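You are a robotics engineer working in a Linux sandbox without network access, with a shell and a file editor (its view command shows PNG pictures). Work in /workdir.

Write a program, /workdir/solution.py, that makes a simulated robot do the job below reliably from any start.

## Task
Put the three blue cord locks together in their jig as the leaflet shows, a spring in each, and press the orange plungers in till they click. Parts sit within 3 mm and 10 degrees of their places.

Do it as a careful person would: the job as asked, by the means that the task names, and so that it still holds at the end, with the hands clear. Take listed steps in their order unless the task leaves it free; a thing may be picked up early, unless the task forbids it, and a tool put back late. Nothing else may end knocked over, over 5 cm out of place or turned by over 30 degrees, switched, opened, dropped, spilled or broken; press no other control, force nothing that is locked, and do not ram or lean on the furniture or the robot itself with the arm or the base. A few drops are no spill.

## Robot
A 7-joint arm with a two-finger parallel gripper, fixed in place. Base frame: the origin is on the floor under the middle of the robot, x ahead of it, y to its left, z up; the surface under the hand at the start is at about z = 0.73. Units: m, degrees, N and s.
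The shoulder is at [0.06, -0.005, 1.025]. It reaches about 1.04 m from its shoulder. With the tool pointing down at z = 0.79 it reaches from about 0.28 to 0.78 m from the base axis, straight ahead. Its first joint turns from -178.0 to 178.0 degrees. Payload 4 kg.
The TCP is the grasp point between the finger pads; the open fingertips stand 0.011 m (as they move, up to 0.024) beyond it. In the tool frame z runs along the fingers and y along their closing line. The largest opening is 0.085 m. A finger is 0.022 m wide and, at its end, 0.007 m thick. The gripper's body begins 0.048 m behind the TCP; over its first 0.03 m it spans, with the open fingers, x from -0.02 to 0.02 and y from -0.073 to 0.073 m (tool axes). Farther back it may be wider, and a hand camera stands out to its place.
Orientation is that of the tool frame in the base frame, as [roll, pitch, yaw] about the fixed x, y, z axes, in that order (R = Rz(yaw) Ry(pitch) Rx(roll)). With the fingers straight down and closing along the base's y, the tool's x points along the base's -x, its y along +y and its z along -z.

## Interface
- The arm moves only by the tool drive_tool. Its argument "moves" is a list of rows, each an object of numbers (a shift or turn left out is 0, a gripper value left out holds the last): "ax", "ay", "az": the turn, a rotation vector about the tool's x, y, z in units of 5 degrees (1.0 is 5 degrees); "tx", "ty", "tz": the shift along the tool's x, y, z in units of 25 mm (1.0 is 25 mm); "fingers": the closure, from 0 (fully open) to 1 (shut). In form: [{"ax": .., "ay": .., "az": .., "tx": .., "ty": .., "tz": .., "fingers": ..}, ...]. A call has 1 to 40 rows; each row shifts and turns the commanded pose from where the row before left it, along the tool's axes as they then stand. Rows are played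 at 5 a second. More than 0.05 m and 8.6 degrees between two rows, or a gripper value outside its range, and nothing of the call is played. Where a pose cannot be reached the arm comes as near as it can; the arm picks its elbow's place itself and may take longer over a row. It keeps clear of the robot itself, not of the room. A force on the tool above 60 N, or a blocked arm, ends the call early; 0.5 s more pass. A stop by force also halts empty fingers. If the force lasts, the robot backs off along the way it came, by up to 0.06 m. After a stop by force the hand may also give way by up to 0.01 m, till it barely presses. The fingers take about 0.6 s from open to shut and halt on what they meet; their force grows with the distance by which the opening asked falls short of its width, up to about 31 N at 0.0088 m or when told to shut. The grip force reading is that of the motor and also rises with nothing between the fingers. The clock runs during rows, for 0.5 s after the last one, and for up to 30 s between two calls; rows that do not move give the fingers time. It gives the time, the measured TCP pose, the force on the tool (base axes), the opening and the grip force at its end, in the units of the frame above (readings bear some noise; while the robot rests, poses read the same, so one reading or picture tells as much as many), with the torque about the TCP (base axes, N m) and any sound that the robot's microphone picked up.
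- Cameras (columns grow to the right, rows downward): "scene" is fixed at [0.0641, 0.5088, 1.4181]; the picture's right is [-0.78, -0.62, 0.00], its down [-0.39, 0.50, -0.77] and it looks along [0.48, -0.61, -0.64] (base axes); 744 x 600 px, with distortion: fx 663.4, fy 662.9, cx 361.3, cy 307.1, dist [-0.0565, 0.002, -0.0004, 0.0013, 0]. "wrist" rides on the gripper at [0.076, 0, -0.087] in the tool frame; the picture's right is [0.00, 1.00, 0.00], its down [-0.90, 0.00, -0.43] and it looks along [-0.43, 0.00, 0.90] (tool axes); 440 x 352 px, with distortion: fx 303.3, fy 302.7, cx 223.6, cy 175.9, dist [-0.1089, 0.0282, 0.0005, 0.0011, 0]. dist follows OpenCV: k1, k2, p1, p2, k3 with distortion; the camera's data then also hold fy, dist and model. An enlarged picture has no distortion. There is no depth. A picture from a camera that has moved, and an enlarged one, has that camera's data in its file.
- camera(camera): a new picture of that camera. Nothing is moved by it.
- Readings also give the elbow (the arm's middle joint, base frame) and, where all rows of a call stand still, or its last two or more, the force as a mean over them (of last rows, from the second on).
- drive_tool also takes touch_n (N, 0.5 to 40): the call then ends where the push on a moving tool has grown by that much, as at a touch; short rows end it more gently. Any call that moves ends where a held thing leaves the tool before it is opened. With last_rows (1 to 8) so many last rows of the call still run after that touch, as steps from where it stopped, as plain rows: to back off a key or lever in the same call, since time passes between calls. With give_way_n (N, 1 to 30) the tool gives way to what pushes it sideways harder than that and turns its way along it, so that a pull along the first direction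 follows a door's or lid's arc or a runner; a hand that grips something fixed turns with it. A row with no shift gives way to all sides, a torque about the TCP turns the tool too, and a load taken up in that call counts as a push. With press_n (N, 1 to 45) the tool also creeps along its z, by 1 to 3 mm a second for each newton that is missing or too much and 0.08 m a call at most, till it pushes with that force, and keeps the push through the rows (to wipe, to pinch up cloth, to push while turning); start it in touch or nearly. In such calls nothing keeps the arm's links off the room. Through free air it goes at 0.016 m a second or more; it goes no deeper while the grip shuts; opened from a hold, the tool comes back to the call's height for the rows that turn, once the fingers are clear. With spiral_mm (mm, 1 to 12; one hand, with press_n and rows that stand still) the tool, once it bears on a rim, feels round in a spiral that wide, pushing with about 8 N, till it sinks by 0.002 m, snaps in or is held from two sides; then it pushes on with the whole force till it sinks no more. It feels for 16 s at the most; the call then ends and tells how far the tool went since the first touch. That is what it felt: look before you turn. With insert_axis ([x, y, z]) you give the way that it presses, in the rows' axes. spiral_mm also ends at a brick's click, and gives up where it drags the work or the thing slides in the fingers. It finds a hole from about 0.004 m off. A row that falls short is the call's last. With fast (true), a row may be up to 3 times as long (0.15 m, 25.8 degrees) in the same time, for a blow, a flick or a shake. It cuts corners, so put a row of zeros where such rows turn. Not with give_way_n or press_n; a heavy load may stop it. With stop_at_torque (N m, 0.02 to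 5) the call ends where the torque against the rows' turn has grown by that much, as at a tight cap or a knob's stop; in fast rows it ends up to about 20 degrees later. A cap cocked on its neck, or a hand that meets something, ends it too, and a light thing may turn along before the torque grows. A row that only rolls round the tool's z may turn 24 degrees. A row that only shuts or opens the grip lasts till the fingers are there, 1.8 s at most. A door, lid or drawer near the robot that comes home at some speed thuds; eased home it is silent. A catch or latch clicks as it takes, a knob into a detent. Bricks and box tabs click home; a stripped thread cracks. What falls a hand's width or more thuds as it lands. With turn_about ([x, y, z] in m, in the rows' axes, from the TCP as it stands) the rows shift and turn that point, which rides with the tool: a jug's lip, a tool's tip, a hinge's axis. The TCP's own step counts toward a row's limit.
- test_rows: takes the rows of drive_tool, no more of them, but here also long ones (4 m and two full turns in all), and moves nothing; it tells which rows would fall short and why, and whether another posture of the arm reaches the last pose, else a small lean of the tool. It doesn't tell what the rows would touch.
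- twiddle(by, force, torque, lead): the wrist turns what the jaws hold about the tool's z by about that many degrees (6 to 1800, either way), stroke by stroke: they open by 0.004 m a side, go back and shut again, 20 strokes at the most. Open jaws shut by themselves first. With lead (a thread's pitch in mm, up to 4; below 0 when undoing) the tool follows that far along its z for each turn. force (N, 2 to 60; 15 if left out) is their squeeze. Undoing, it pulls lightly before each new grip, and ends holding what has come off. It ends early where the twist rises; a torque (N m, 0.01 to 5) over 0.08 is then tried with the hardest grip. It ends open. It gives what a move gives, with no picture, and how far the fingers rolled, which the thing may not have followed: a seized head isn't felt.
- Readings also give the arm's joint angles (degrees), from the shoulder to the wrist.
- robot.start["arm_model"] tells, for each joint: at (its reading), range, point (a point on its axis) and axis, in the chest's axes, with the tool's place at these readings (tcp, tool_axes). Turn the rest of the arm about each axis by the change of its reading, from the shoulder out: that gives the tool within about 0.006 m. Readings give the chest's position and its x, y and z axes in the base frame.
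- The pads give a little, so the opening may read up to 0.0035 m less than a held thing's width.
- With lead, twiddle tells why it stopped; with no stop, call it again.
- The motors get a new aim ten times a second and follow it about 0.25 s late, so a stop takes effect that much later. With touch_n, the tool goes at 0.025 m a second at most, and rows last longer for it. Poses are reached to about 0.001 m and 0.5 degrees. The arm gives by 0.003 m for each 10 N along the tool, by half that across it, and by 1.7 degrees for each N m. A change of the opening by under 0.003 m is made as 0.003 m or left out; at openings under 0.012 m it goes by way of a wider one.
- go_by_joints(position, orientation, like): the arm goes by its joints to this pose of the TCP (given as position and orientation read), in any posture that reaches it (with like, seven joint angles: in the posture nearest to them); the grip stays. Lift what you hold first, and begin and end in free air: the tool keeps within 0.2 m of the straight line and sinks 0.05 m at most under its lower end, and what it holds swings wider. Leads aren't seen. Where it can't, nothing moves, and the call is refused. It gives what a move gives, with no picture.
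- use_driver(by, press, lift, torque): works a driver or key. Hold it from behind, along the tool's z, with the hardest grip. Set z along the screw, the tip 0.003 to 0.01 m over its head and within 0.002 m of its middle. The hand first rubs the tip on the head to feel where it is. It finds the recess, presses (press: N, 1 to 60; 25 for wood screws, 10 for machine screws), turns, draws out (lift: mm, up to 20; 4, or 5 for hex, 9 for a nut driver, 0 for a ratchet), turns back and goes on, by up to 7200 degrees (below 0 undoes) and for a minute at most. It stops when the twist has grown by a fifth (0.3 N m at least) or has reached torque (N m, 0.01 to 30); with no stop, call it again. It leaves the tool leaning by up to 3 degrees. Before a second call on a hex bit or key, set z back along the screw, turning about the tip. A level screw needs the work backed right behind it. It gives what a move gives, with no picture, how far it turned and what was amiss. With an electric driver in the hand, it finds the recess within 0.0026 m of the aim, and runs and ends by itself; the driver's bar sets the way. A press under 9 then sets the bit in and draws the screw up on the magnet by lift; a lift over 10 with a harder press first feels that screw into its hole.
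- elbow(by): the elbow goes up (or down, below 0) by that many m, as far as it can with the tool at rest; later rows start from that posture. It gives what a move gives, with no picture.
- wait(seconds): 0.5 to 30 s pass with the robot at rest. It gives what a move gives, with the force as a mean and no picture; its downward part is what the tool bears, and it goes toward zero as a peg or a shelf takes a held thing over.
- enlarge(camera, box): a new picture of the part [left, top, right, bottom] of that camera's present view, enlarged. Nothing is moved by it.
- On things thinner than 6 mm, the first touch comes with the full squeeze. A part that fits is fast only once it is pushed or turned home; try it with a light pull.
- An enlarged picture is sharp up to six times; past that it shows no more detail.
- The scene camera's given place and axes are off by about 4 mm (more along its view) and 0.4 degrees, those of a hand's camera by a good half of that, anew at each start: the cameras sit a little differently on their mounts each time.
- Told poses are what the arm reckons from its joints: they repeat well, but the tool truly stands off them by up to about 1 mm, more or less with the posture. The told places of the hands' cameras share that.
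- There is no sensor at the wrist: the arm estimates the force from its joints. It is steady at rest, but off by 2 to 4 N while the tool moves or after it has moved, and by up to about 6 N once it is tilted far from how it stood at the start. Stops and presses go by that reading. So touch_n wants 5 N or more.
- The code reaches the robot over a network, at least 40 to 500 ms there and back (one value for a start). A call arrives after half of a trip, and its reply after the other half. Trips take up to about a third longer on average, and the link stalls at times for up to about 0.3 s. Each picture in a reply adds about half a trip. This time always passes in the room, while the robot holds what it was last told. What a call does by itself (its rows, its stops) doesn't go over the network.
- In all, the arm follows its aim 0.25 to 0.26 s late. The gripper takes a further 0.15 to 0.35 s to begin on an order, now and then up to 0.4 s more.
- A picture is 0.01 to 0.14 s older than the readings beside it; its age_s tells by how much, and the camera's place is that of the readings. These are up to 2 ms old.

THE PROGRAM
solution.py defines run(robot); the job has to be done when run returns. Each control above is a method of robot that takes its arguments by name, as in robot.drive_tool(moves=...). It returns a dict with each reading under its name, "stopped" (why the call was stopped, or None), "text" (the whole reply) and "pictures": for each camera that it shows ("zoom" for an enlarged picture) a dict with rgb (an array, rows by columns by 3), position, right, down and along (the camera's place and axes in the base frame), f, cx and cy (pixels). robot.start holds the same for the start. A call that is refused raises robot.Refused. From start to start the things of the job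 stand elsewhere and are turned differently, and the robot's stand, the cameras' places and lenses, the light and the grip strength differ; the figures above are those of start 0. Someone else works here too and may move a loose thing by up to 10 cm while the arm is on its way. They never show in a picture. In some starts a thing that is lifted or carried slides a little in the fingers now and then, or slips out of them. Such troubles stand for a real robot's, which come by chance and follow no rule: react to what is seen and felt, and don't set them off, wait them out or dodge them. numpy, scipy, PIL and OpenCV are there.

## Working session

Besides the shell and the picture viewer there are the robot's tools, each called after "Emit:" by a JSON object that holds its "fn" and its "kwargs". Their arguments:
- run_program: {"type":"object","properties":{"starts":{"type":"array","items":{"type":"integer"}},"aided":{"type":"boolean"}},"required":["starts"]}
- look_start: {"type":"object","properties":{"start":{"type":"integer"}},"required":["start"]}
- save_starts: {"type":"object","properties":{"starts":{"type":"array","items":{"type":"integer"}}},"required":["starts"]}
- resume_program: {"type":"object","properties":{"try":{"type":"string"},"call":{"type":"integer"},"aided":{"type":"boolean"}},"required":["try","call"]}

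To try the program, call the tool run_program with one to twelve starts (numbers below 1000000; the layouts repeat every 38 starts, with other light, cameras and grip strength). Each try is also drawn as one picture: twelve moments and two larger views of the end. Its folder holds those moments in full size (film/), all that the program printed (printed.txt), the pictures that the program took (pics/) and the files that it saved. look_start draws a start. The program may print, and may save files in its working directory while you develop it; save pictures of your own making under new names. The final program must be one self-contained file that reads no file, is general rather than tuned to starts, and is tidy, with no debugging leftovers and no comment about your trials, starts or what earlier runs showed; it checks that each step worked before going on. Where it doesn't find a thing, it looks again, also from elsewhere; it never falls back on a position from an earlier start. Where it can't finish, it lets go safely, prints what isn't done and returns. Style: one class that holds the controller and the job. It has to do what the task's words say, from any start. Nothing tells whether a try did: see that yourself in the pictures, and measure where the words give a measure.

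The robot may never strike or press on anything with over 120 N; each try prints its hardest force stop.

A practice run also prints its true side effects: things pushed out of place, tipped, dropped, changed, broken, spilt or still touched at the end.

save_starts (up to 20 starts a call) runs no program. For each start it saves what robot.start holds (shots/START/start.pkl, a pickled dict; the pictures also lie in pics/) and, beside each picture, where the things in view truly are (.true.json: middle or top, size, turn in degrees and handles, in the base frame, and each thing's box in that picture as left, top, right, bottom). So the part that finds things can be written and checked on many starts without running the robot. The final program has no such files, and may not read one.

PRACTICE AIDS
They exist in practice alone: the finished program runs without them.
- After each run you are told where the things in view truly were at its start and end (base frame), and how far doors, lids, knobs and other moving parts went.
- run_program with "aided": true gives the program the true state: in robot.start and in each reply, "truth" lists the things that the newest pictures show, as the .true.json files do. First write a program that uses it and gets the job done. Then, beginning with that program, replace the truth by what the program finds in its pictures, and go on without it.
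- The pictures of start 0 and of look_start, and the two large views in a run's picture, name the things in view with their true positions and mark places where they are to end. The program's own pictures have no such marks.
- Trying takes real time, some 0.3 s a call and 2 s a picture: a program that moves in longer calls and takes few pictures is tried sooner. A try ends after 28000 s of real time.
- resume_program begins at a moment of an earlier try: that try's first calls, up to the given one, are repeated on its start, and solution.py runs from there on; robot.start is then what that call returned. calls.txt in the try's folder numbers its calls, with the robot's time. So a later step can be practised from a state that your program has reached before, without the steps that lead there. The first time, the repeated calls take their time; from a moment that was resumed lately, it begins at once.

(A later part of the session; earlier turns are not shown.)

View /workdir/runs/002_start5/pics/000_scene.png

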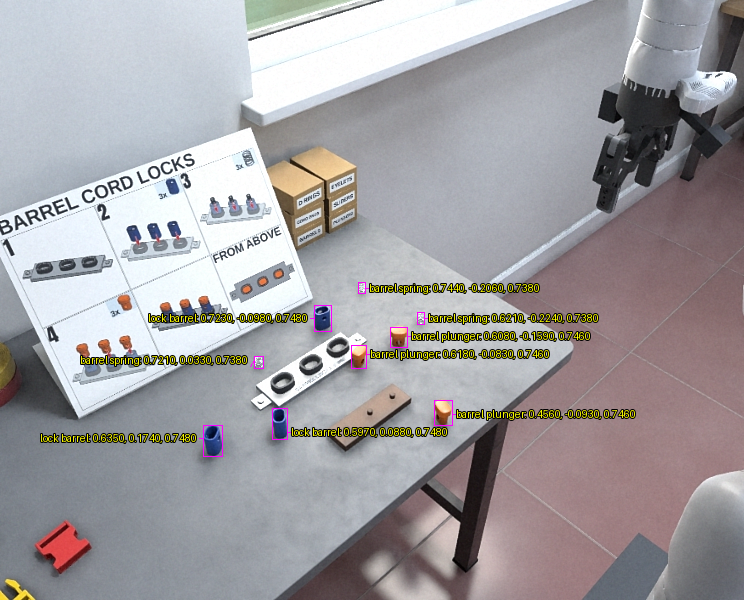

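Emit:
{"fn": "save_starts", "kwargs": {"starts": [20,21,22,23,24,25,26,27,28,29,30,31,32,33,34,35,36,37]}}

```text
shots/20: start.pkl, pics/000_scene.true.json, pics/000_wrist.true.json
shots/21: start.pkl, pics/000_scene.true.json, pics/000_wrist.true.json
shots/22: start.pkl, pics/000_scene.true.json, pics/000_wrist.true.json
shots/23: start.pkl, pics/000_scene.true.json, pics/000_wrist.true.json
shots/24: start.pkl, pics/000_scene.true.json, pics/000_wrist.true.json
shots/25: start.pkl, pics/000_scene.true.json, pics/000_wrist.true.json
shots/26: start.pkl, pics/000_scene.true.json, pics/000_wrist.true.json
shots/27: start.pkl, pics/000_scene.true.json, pics/000_wrist.true.json
shots/28: start.pkl, pics/000_scene.true.json, pics/000_wrist.true.json
shots/29: start.pkl, pics/000_scene.true.json, pics/000_wrist.true.json
shots/30: start.pkl, pics/000_scene.true.json, pics/000_wrist.true.json
shots/31: start.pkl, pics/000_scene.true.json, pics/000_wrist.true.json
shots/32: start.pkl, pics/000_scene.true.json, pics/000_wrist.true.json
shots/33: start.pkl, pics/000_scene.true.json, pics/000_wrist.true.json
shots/34: start.pkl, pics/000_scene.true.json, pics/000_wrist.true.json
shots/35: start.pkl, pics/000_scene.true.json, pics/000_wrist.true.json
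shots/36: start.pkl, pics/000_scene.true.json, pics/000_wrist.true.json
shots/37: start.pkl, pics/000_scene.true.json, pics/000_wrist.true.json
```

```bash
cd /workdir; python3 -c "
import json,pickle,numpy as np
np.set_printoptions(precision=3,suppress=True)
for i in range(20,38):
    d=pickle.load(open(f'shots/{i}/start.pkl','rb'))
    t=json.load(open(f'shots/{i}/pics/000_scene.true.json'))['things']
    s=d['pictures']['scene'];w=d['pictures']['wrist']
    print(i,d['position'],d['orientation'],'   scene',s['position'],s['along'],s['f'],w['f'])
    print('   ',[(x['name'].split()[-1][:3],x['centre'][0],x['centre'][1],x['foot_top_z'][0],x['tilt']) for x in t if x['name'].split()[-1][:3] in ('bar','spr','plu','blo')])
"
python3 -c "
from PIL import Image
for k,(a,b) in enumerate([(7,19),(19,31),(31,38)]):
  ims=[Image.open(f'/workdir/shots/{i}/pics/000_scene.png').convert('RGB').resize((558,450),Image.LANCZOS) for i in range(a,b)]
  W=Image.new('RGB',(558*4,450*3))
  for i,m in enumerate(ims): W.paste(m,((i%4)*558,(i//4)*450))
  W.save(f'/tmp/m{k}.png')
"
```

```text
20 [0.2854, 0.3705, 1.0275] [-180.0, 0.1, 179.9]    scene [ 0.253 -0.482  1.471] [ 0.298  0.658 -0.691] 684.8 303.3
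    [('bar', 0.493, 0.201, 0.73, 0), ('spr', 0.611, 0.128, 0.73, 0), ('bar', 0.729, 0.322, 0.73, 0), ('spr', 0.569, -0.191, 0.73, 0), ('bar', 0.609, 0.286, 0.73, 0), ('spr', 0.759, 0.24, 0.73, 0), ('plu', 0.757, 0.103, 0.73, 0), ('plu', 0.541, -0.041, 0.73, 0), ('plu', 0.696, 0.02, 0.73, 0)]
21 [0.4958, -0.0077, 0.9755] [180.0, 0.0, -179.9]    scene [0.191 0.562 1.476] [ 0.453 -0.539 -0.71 ] 710.3 303.3
    [('bar', 0.5, 0.296, 0.73, 0), ('spr', 0.62, 0.027, 0.73, 0), ('bar', 0.75, 0.014, 0.73, 0), ('spr', 0.528, 0.209, 0.73, 0), ('bar', 0.806, 0.063, 0.73, 0), ('spr', 0.828, -0.091, 0.73, 0), ('plu', 0.639, -0.115, 0.73, 0), ('plu', 0.576, 0.194, 0.73, 0), ('plu', 0.515, 0.074, 0.73, 0), ('blo', 0.578, 0.03, 0.73, 0)]
22 [0.3531, -0.3176, 1.0734] [179.9, 0.0, -179.8]    scene [ 0.194 -0.819  1.179] [ 0.288  0.897 -0.334] 758.8 303.3
    [('bar', 0.692, 0.234, 0.73, 0), ('spr', 0.544, -0.117, 0.73, 0), ('bar', 0.661, -0.034, 0.73, 0), ('spr', 0.552, -0.055, 0.73, 0), ('bar', 0.517, 0.11, 0.73, 0), ('spr', 0.566, -0.152, 0.73, 0), ('plu', 0.402, -0.147, 0.73, 0), ('plu', 0.593, -0.248, 0.73, 0), ('plu', 0.727, -0.187, 0.73, 0)]
23 [0.4567, 0.0033, 1.0562] [179.9, 0.0, 180.0]    scene [0.136 0.357 1.608] [ 0.424 -0.392 -0.816] 771.5 303.3
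    [('bar', 0.347, -0.035, 0.73, 0), ('spr', 0.635, -0.001, 0.73, 0), ('bar', 0.469, 0.104, 0.73, 0), ('spr', 0.514, -0.352, 0.73, 0), ('bar', 0.605, -0.165, 0.73, 0), ('spr', 0.437, 0.153, 0.73, 0), ('plu', 0.397, -0.207, 0.73, 0), ('plu', 0.356, 0.036, 0.73, 0), ('plu', 0.562, -0.226, 0.73, 0), ('blo', 0.428, -0.07, 0.73, 0)]
24 [0.5264, -0.1357, 1.0181] [-180.0, 0.0, -180.0]    scene [0.236 0.489 1.468] [ 0.449 -0.512 -0.732] 771.5 303.3
    [('bar', 0.637, 0.23, 0.73, 0), ('spr', 0.535, -0.177, 0.73, 0), ('bar', 0.699, 0.284, 0.73, 0), ('spr', 0.457, 0.142, 0.73, 0), ('bar', 0.57, 0.215, 0.73, 0), ('spr', 0.472, 0.065, 0.73, 0), ('plu', 0.635, -0.019, 0.73, 0), ('plu', 0.58, 0.121, 0.73, 0), ('plu', 0.647, -0.079, 0.73, 0), ('blo', 0.528, 0.08, 0.73, 0)]
25 [0.5266, -0.1337, 1.0031] [180.0, 0.0, 180.0]    scene [0.419 0.593 1.55 ] [ 0.174 -0.589 -0.789] 687.3 303.3
    [('bar', 0.774, 0.066, 0.73, 0), ('spr', 0.502, -0.149, 0.73, 0), ('bar', 0.506, 0.218, 0.73, 0), ('spr', 0.677, 0.266, 0.73, 0), ('bar', 0.599, 0.159, 0.73, 0), ('spr', 0.595, -0.081, 0.73, 0), ('plu', 0.526, -0.108, 0.73, 0), ('plu', 0.652, -0.096, 0.73, 0), ('plu', 0.768, -0.078, 0.73, 0), ('blo', 0.528, 0.08, 0.73, 0)]
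26 [0.3711, -0.2717, 1.0325] [180.0, 0.1, 180.0]    scene [0.157 0.602 1.31 ] [ 0.471 -0.731 -0.494] 697.9 303.3
    [('bar', 0.601, -0.095, 0.73, 0), ('spr', 0.736, -0.042, 0.73, 0), ('bar', 0.468, 0.11, 0.73, 0), ('spr', 0.612, 0.03, 0.73, 0), ('bar', 0.534, -0.182, 0.73, 0), ('spr', 0.518, 0.096, 0.73, 0), ('plu', 0.598, -0.245, 0.73, 0), ('plu', 0.71, -0.124, 0.73, 0), ('plu', 0.768, -0.227, 0.73, 0), ('blo', 0.528, -0.07, 0.73, 0)]
27 [0.4015, 0.2357, 1.0795] [-180.0, 0.0, 179.9]    scene [ 0.028 -0.56   1.336] [ 0.501  0.681 -0.534] 771.5 303.3
    [('bar', 0.457, 0.135, 0.73, 0), ('spr', 0.639, 0.17, 0.73, 0), ('bar', 0.592, -0.202, 0.73, 0), ('spr', 0.561, -0.273, 0.73, 0), ('bar', 0.526, 0.133, 0.73, 0), ('spr', 0.683, -0.204, 0.73, 0), ('plu', 0.623, 0.062, 0.73, 0), ('plu', 0.603, -0.032, 0.73, 0), ('plu', 0.599, -0.152, 0.73, 0), ('blo', 0.428, -0.02, 0.73, 0)]
28 [0.4394, -0.1357, 1.063] [-180.0, 0.0, -180.0]    scene [ 0.348 -0.573  1.347] [ 0.23   0.778 -0.585] 664.2 303.3
    [('bar', 0.68, 0.419, 0.73, 0), ('spr', 0.626, 0.142, 0.73, 0), ('bar', 0.503, 0.112, 0.73, 0), ('spr', 0.539, -0.043, 0.73, 0), ('bar', 0.663, 0.058, 0.73, 0), ('spr', 0.622, -0.151, 0.73, 0), ('plu', 0.697, 0.29, 0.73, 0), ('plu', 0.617, -0.2, 0.73, 0), ('plu', 0.699, -0.065, 0.73, 0), ('blo', 0.578, 0.08, 0.73, 0)]
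29 [0.4539, 0.0729, 1.025] [-180.0, 0.0, 179.8]    scene [ 0.279 -0.363  1.516] [ 0.273  0.509 -0.816] 683.7 303.3
    [('bar', 0.699, 0.091, 0.73, 0), ('spr', 0.605, 0.005, 0.738, 0), ('bar', 0.575, 0.325, 0.73, 0), ('spr', 0.556, -0.041, 0.73, 0), ('bar', 0.668, -0.006, 0.73, 0), ('spr', 0.509, -0.209, 0.73, 0), ('plu', 0.598, -0.147, 0.73, 0), ('plu', 0.46, -0.086, 0.73, 0), ('plu', 0.664, -0.132, 0.73, 0), ('blo', 0.478, 0.03, 0.73, 0)]
30 [0.3854, 0.2094, 1.0762] [-180.0, 0.0, 180.0]    scene [ 0.112 -0.609  1.36 ] [ 0.378  0.741 -0.555] 771.5 303.3
    [('bar', 0.371, 0.201, 0.73, 0), ('spr', 0.655, 0.062, 0.73, 0), ('bar', 0.626, 0.108, 0.73, 0), ('spr', 0.482, -0.187, 0.73, 0), ('bar', 0.507, 0.116, 0.73, 0), ('spr', 0.625, 0.028, 0.73, 0), ('plu', 0.615, 0.157, 0.73, 0), ('plu', 0.48, -0.088, 0.73, 0), ('plu', 0.623, -0.04, 0.73, 0), ('blo', 0.428, 0.08, 0.73, 0)]
31 [0.5423, 0.0356, 0.9836] [-180.0, 0.0, -180.0]    scene [ 0.333 -0.605  1.345] [ 0.261  0.779 -0.57 ] 759.3 303.3
    [('bar', 0.67, 0.113, 0.73, 0), ('spr', 0.568, -0.166, 0.73, 0), ('bar', 0.77, 0.255, 0.73, 0), ('spr', 0.747, 0.124, 0.73, 0), ('bar', 0.547, 0.292, 0.73, 0), ('spr', 0.723, -0.034, 0.73, 0), ('plu', 0.693, 0.28, 0.73, 0), ('plu', 0.73, 0.182, 0.73, 0), ('plu', 0.765, -0.047, 0.73, 0), ('blo', 0.578, 0.08, 0.73, 0)]
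32 [0.4474, -0.0236, 1.0522] [-180.0, 0.1, 179.9]    scene [0.18  0.532 1.305] [ 0.558 -0.655 -0.509] 675.8 303.3
    [('bar', 0.604, 0.17, 0.73, 0), ('spr', 0.583, -0.113, 0.728, 90), ('bar', 0.669, 0.121, 0.73, 0), ('spr', 0.777, -0.131, 0.73, 0), ('bar', 0.826, 0.139, 0.73, 0), ('spr', 0.696, 0.034, 0.73, 0), ('plu', 0.66, -0.242, 0.73, 0), ('plu', 0.817, -0.063, 0.73, 0), ('plu', 0.55, 0.02, 0.73, 0), ('blo', 0.625, -0.117, 0.73, 0)]
33 [0.4805, -0.2541, 1.0268] [-180.0, 0.0, 180.0]    scene [0.351 0.694 1.356] [ 0.371 -0.713 -0.595] 718.5 303.3
    [('bar', 0.775, 0.156, 0.73, 0), ('spr', 0.634, 0.295, 0.73, 0), ('bar', 0.644, -0.039, 0.73, 0), ('spr', 0.709, 0.164, 0.736, 90), ('bar', 0.686, 0.274, 0.73, 0), ('spr', 0.811, 0.265, 0.73, 0), ('plu', 0.632, 0.091, 0.73, 0), ('plu', 0.516, 0.099, 0.73, 0), ('plu', 0.587, 0.186, 0.73, 0)]
34 [0.3403, -0.3097, 0.991] [-180.0, 0.2, -180.0]    scene [0.154 0.303 1.611] [ 0.456 -0.359 -0.815] 763.7 303.3
    [('bar', 0.602, -0.177, 0.73, 0), ('spr', 0.59, 0.054, 0.73, 0), ('bar', 0.56, 0.111, 0.73, 0), ('spr', 0.769, 0.099, 0.73, 0), ('bar', 0.72, 0.012, 0.73, 0), ('spr', 0.532, 0.15, 0.73, 0), ('plu', 0.468, -0.065, 0.73, 0), ('plu', 0.633, -0.344, 0.73, 0), ('plu', 0.592, -0.079, 0.73, 0), ('blo', 0.528, -0.07, 0.73, 0)]
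35 [0.3664, -0.3857, 0.9825] [180.0, 0.0, 180.0]    scene [0.097 0.371 1.518] [ 0.488 -0.455 -0.745] 661.9 303.3
    [('bar', 0.68, 0.165, 0.73, 0), ('spr', 0.605, -0.302, 0.73, 0), ('bar', 0.727, 0.092, 0.73, 0), ('spr', 0.612, 0.225, 0.73, 0), ('bar', 0.474, 0.193, 0.73, 0), ('spr', 0.637, -0.265, 0.73, 0), ('plu', 0.693, -0.25, 0.73, 0), ('plu', 0.702, -0.107, 0.73, 0), ('plu', 0.545, -0.282, 0.73, 0)]
36 [0.4475, 0.2931, 0.9994] [179.9, 0.0, 180.0]    scene [ 0.312 -0.437  1.586] [ 0.319  0.463 -0.827] 688.2 303.3
    [('bar', 0.502, -0.102, 0.73, 0), ('spr', 0.686, -0.232, 0.73, 0), ('bar', 0.638, 0.218, 0.73, 0), ('spr', 0.622, 0.099, 0.73, 0), ('bar', 0.665, -0.096, 0.73, 0), ('spr', 0.813, 0.097, 0.73, 0), ('plu', 0.618, -0.217, 0.73, 0), ('plu', 0.648, -0.363, 0.73, 0), ('plu', 0.743, -0.321, 0.73, 0)]
37 [0.5096, -0.0096, 1.0481] [179.9, 0.0, 179.9]    scene [0.482 0.652 1.476] [ 0.137 -0.7   -0.7  ] 642.2 303.3
    [('bar', 0.62, 0.088, 0.73, 0), ('spr', 0.626, -0.032, 0.73, 0), ('bar', 0.501, -0.104, 0.73, 0), ('spr', 0.636, 0.038, 0.73, 0), ('bar', 0.526, 0.086, 0.73, 0), ('spr', 0.657, 0.25, 0.73, 0), ('plu', 0.768, -0.001, 0.73, 0), ('plu', 0.644, -0.26, 0.73, 0), ('plu', 0.574, 0.145, 0.73, 0), ('blo', 0.578, -0.02, 0.73, 0)]
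```

View /tmp/m0.png

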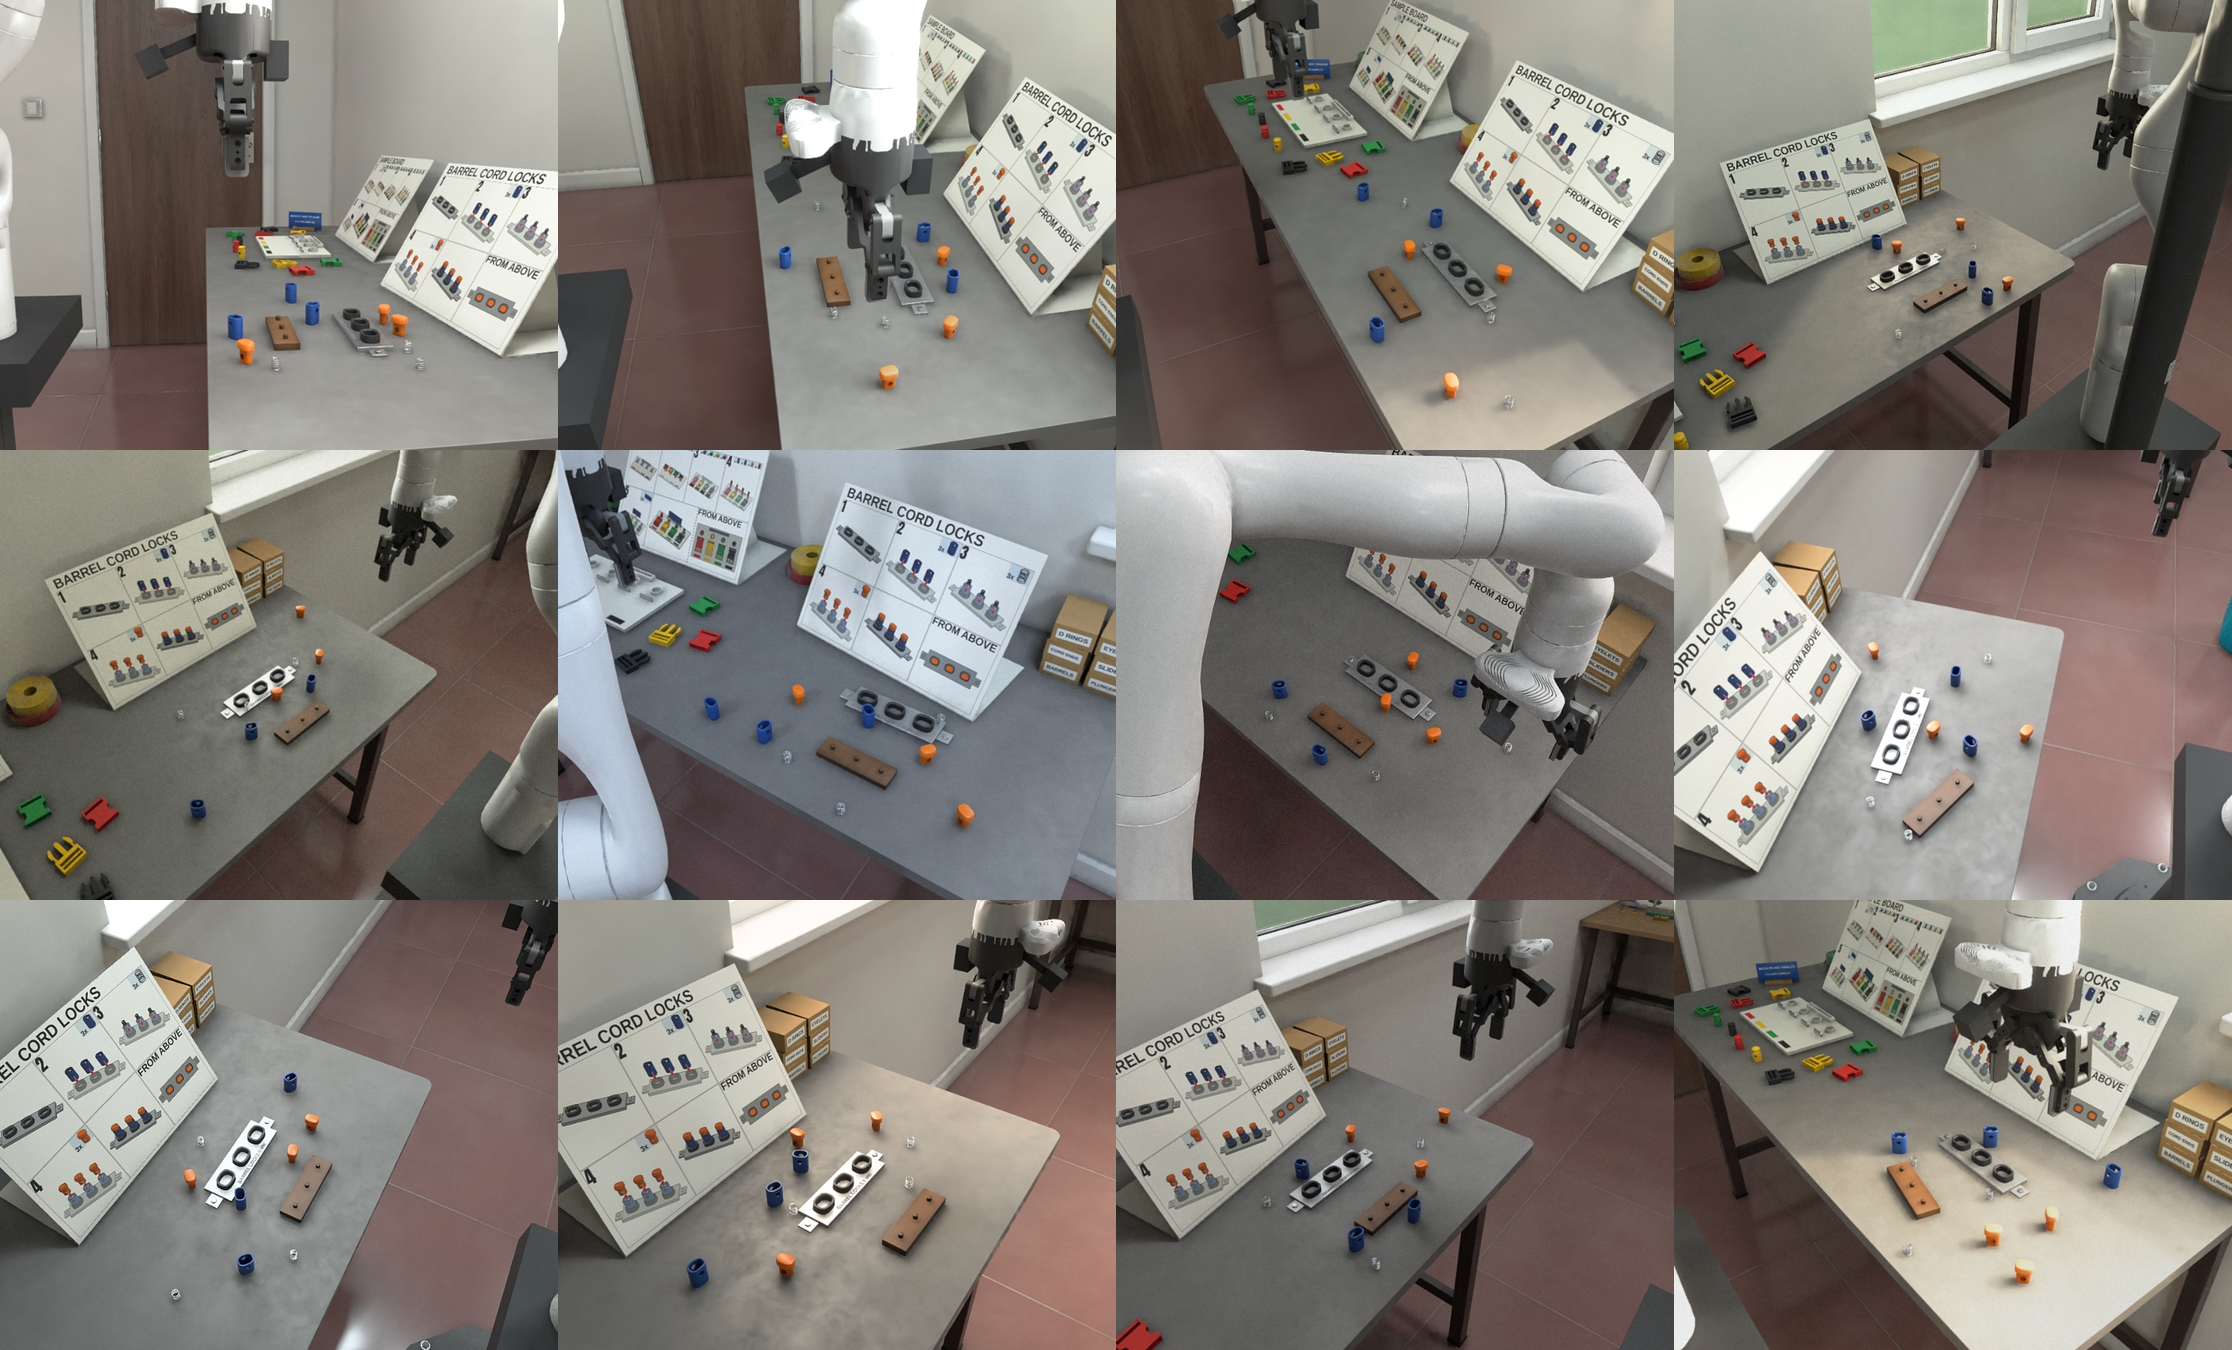

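View /tmp/m1.png

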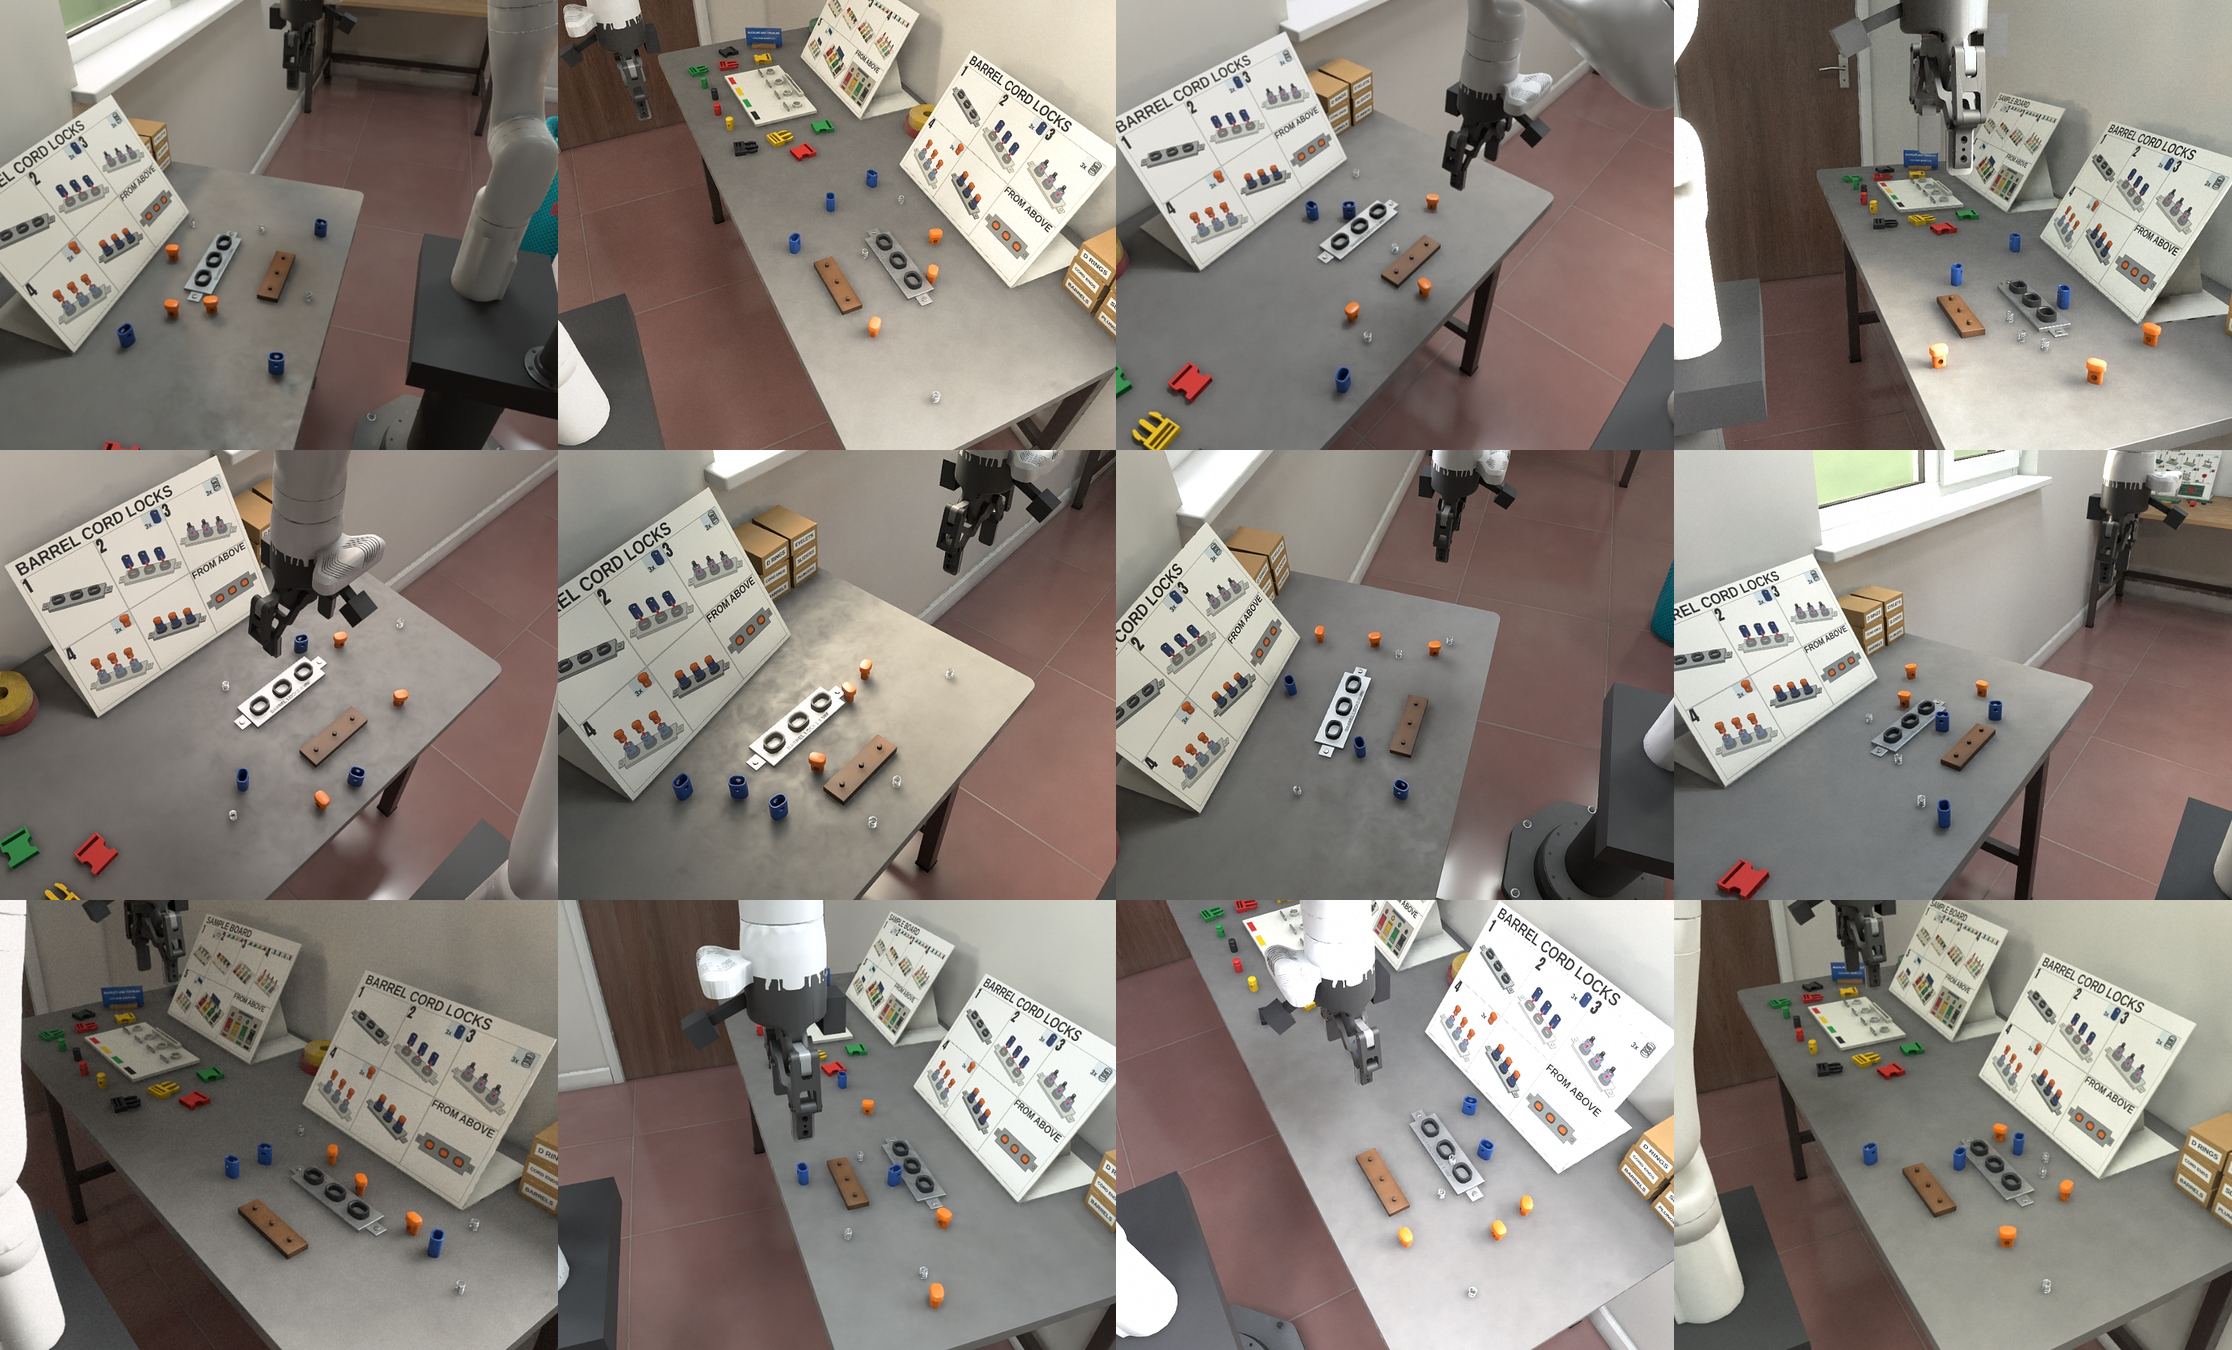

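```bash
cd /workdir; cat > solution.py <<'EOF'
import numpy as np, os, time
def run(robot):
    print(os.getcwd(), [a for a in dir(robot) if not a.startswith('_')])
    for box in ([420,0,744,200],[420,80,600,260],[560,100,744,290],[420,130,570,290],[500,180,660,330],[400,270,570,420],[300,340,480,480],[470,270,590,400]):
        t=time.time()
        r=robot.enlarge(camera='scene',box=box)
        z=r['pictures']['zoom']
        print(box,{k:(v if k!='rgb' else v.shape) for k,v in z.items()}, time.time()-t, r.get('time'))
    print(r['text'])
    r=robot.enlarge(camera='wrist',box=[0,0,440,352])
    z=r['pictures']['zoom']
    print({k:(v if k!='rgb' else v.shape) for k,v in z.items()})
    r=robot.enlarge(camera='wrist',box=[100,120,170,180])
    z=r['pictures']['zoom']
    print({k:(v if k!='rgb' else v.shape) for k,v in z.items()})
    r=robot.drive_tool(moves=[{'tz':0.5}])
    print(r['text'], r.keys(), r['pictures'].keys())
EOF
```

```text
(no output)
```

Emit:
{"fn": "run_program", "kwargs": {"starts": [1]}}

```text
start 1: the program ran to its end; ended at 4 s after 11 calls; force stops 0; side effects: none; picture: runs/004_start1/film.png
truly, at the start (base frame, m): lock barrel middle [0.58, 0.182, 0.748], turned -125.0 degrees; barrel spring middle [0.57, -0.058, 0.738], turned -62.0 degrees; lock barrel middle [0.711, -0.063, 0.748], turned -29.0 degrees; barrel spring middle [0.475, 0.008, 0.738], turned -141.0 degrees; lock barrel middle [0.731, 0.05, 0.748], turned 4.0 degrees; barrel spring middle [0.575, 0.038, 0.738], turned -89.0 degrees; barrel plunger middle [0.548, -0.188, 0.746], turned -98.0 degrees; barrel plunger middle [0.569, -0.006, 0.746], turned -90.0 degrees; barrel plunger middle [0.487, 0.083, 0.746], turned 12.0 degrees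; red buckle socket middle [0.633, 0.448, 0.736], turned -82.0 degrees; black buckle clip middle [0.511, 0.524, 0.736], turned -102.0 degrees; yellow buckle clip middle [0.606, 0.531, 0.736], turned -80.0 degrees; peg block middle [0.502, -0.019, 0.739], turned -100.0 degrees; green buckle socket middle [0.723, 0.532, 0.736], turned -96.0 degrees; barrel lock leaflet middle [0.881, 0.095, 0.863], turned -95.0 degrees; yellow cord toggle middle [0.503, 0.635, 0.747], turned -40.0 degrees
truly, at the end (base frame, m): lock barrel middle [0.58, 0.182, 0.748], turned -125.0 degrees; barrel spring middle [0.57, -0.058, 0.738], turned -62.0 degrees; lock barrel middle [0.711, -0.063, 0.748], turned -29.0 degrees; barrel spring middle [0.475, 0.008, 0.738], turned -141.0 degrees; lock barrel middle [0.731, 0.05, 0.748], turned 4.0 degrees; barrel spring middle [0.575, 0.038, 0.738], turned -89.0 degrees; barrel plunger middle [0.548, -0.188, 0.746], turned -98.0 degrees; barrel plunger middle [0.569, -0.006, 0.746], turned -90.0 degrees; barrel plunger middle [0.487, 0.083, 0.746], turned 12.0 degrees; red buckle socket middle [0.633, 0.448, 0.736], turned -82.0 degrees; black buckle clip middle [0.511, 0.524, 0.736], turned -102.0 degrees; yellow buckle clip middle [0.606, 0.531, 0.736], turned -80.0 degrees; peg block middle [0.502, -0.019, 0.739], turned -100.0 degrees; green buckle socket middle [0.723, 0.532, 0.736], turned -96.0 degrees; barrel lock leaflet middle [0.881, 0.095, 0.863], turned -95.0 degrees; yellow cord toggle middle [0.503, 0.635, 0.747], turned -40.0 degrees
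'rgb': (603, 744, 3)} 0.6857995986938477 None
[500, 180, 660, 330] {'position': array([ 0.2182, -0.4039,  1.4978]), 'right': array([ 0.8314, -0.5557,  0.    ]), 'down': array([-0.4168, -0.6236, -0.6614]), 'along': array([ 0.3675,  0.5499, -0.75  ]), 'f': 3034.1, 'cx': -504.1, 'cy': 510.8, 'age_s': 0.082, 'rgb': (603, 744, 3)} 0.6569499969482422 None
[400, 270, 570, 420] {'position': array([ 0.2182, -0.4039,  1.4978]), 'right': array([ 0.8314, -0.5557,  0.    ]), 'down': array([-0.4168, -0.6236, -0.6614]), 'along': array([ 0.3675,  0.5499, -0.75  ]), 'f': 3047.8, 'cx': -124.5, 'cy': 148.7, 'age_s': 0.097, 'rgb': (603, 744, 3)} 0.7526919841766357 None
[300, 340, 480, 480] {'position': array([ 0.2182, -0.4039,  1.4978]), 'right': array([ 0.8314, -0.5557,  0.    ]), 'down': array([-0.4168, -0.6236, -0.6614]), 'along': array([ 0.3675,  0.5499, -0.75  ]), 'f': 3139.2, 'cx': 253.6, 'cy': -124.2, 'age_s': 0.079, 'rgb': (603, 744, 3)} 0.7409217357635498 None
[470, 270, 590, 400] {'position': array([ 0.2182, -0.4039,  1.4978]), 'right': array([ 0.8314, -0.5557,  0.    ]), 'down': array([-0.4168, -0.6236, -0.6614]), 'along': array([ 0.3675,  0.5499, -0.75  ]), 'f': 3513.7, 'cx': -408.3, 'cy': 171.8, 'age_s': 0.095, 'rgb': (603, 744, 3)} 0.7586624622344971 None
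4.61 times; it has an f, cx and cy of its own
{'position': array([0.4633, 0.2818, 1.0593]), 'right': array([-0.0017,  1.    ,  0.0014]), 'down': array([0.9022, 0.001 , 0.4313]), 'along': array([ 0.4313,  0.002 , -0.9022]), 'f': 275.8, 'cx': 223.5, 'cy': 175.5, 'age_s': 0.088, 'rgb': (351, 440, 3)}
{'position': array([0.4633, 0.2818, 1.0593]), 'right': array([-0.0017,  1.    ,  0.0014]), 'down': array([0.9022, 0.001 , 0.4314]), 'along': array([ 0.4314,  0.002 , -0.9022]), 'f': 1728.0, 'cx': 733.8, 'cy': 326.8, 'age_s': 0.074, 'rgb': (351, 440, 3)}
time: 4.3
position: [0.5385, 0.2826, 0.9596]
orientation: [-180.0, 0.0, -180.0]
contact_force: [0.1, -0.1, 1.7]
wrist_torque: [-0.04, 0.06, 0.0]
width: 0.0852
grip_force: 0.1
joint angles: [16.1, 40.3, -28.2, 68.8, 18.5, 75.1, 136.7]
elbow: [0.321, 0.0689, 1.3471]
joints allow a turn about the tool's z of: [360.0, -60.0]
chest position: [-0.0, -0.0002, 1.0248]
chest axes: [[1.0, 0.0, 0.0], [0.0, 1.0, 0.0], [0.0, 0.0, 1.0]] dict_keys(['stopped', 'text', 'time', 'position', 'orientation', 'contact_force', 'wrist_torque', 'width', 'grip_force', 'joint angles', 'elbow', "joints allow a turn about the tool's z of", 'chest position', 'chest axes', 'pictures']) dict_keys([])
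```

```bash
cd /workdir; ls -R runs/004_start1; cat runs/004_start1/printed.txt | head -3; cat runs/004_start1/calls.txt; python3 -c "
from PIL import Image
import glob
fs=sorted(glob.glob('runs/004_start1/pics/*zoom*.png'))
print(fs)
ims=[Image.open(f).convert('RGB') for f in fs[:6]]
W=Image.new('RGB',(744*3,1206))
for i,m in enumerate(ims): W.paste(m,((i%3)*744,(i//3)*603))
W.save('/tmp/m.png')
"
```

```text
runs/004_start1:
calls.txt
film
film.png
pics
printed.txt
solution.py

runs/004_start1/film:
00_0s.png
01_0s.png
02_0s.png
03_0s.png
04_0s.png
05_0s.png
06_4s.png
07_4s.png
08_4s.png
09_4s.png
10_4s.png
11_4s.png

runs/004_start1/pics:
000_scene.json
000_scene.png
000_wrist.json
000_wrist.png
001_zoom.json
001_zoom.png
002_zoom.json
002_zoom.png
003_zoom.json
003_zoom.png
004_zoom.json
004_zoom.png
005_zoom.json
005_zoom.png
006_zoom.json
006_zoom.png
007_zoom.json
007_zoom.png
008_zoom.json
008_zoom.png
009_zoom.json
009_zoom.png
010_zoom.json
010_zoom.png
/workdir/runs/004_start1 ['Refused', 'start']
[420, 0, 744, 200] {'position': array([ 0.2182, -0.4039,  1.4978]), 'right': array([ 0.8314, -0.5557,  0.    ]), 'down': array([-0.4168, -0.6236, -0.6614]), 'along': array([ 0.3675,  0.5499, -0.75  ]), 'f': 1706.7, 'cx': -131.6, 'cy': 710.3, 'age_s': 0.093, 'rgb': (603, 744, 3)} 0.9345650672912598 None
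[420, 80, 600, 260] {'position': array([ 0.2182, -0.4039,  1.4978]), 'right': array([ 0.8314, -0.5557,  0.    ]), 'down': array([-0.4168, -0.6236, -0.6614]), 'along': array([ 0.3675,  0.5499, -0.75  ]), 'f': 2521.4, 'cx': -123.6, 'cy': 758.8, 'age_s': 0.075, 'rgb': (603, 744, 3)} 0.7103898525238037 None
1 0.1 s enlarge
2 0.5 s enlarge
3 0.8 s enlarge
4 1.2 s enlarge
5 1.5 s enlarge
6 1.9 s enlarge
7 2.2 s enlarge
8 2.5 s enlarge
9 2.9 s enlarge
10 3.2 s enlarge
11 4.3 s drive_tool
['runs/004_start1/pics/001_zoom.png', 'runs/004_start1/pics/002_zoom.png', 'runs/004_start1/pics/003_zoom.png', 'runs/004_start1/pics/004_zoom.png', 'runs/004_start1/pics/005_zoom.png', 'runs/004_start1/pics/006_zoom.png', 'runs/004_start1/pics/007_zoom.png', 'runs/004_start1/pics/008_zoom.png', 'runs/004_start1/pics/009_zoom.png', 'runs/004_start1/pics/010_zoom.png']
```

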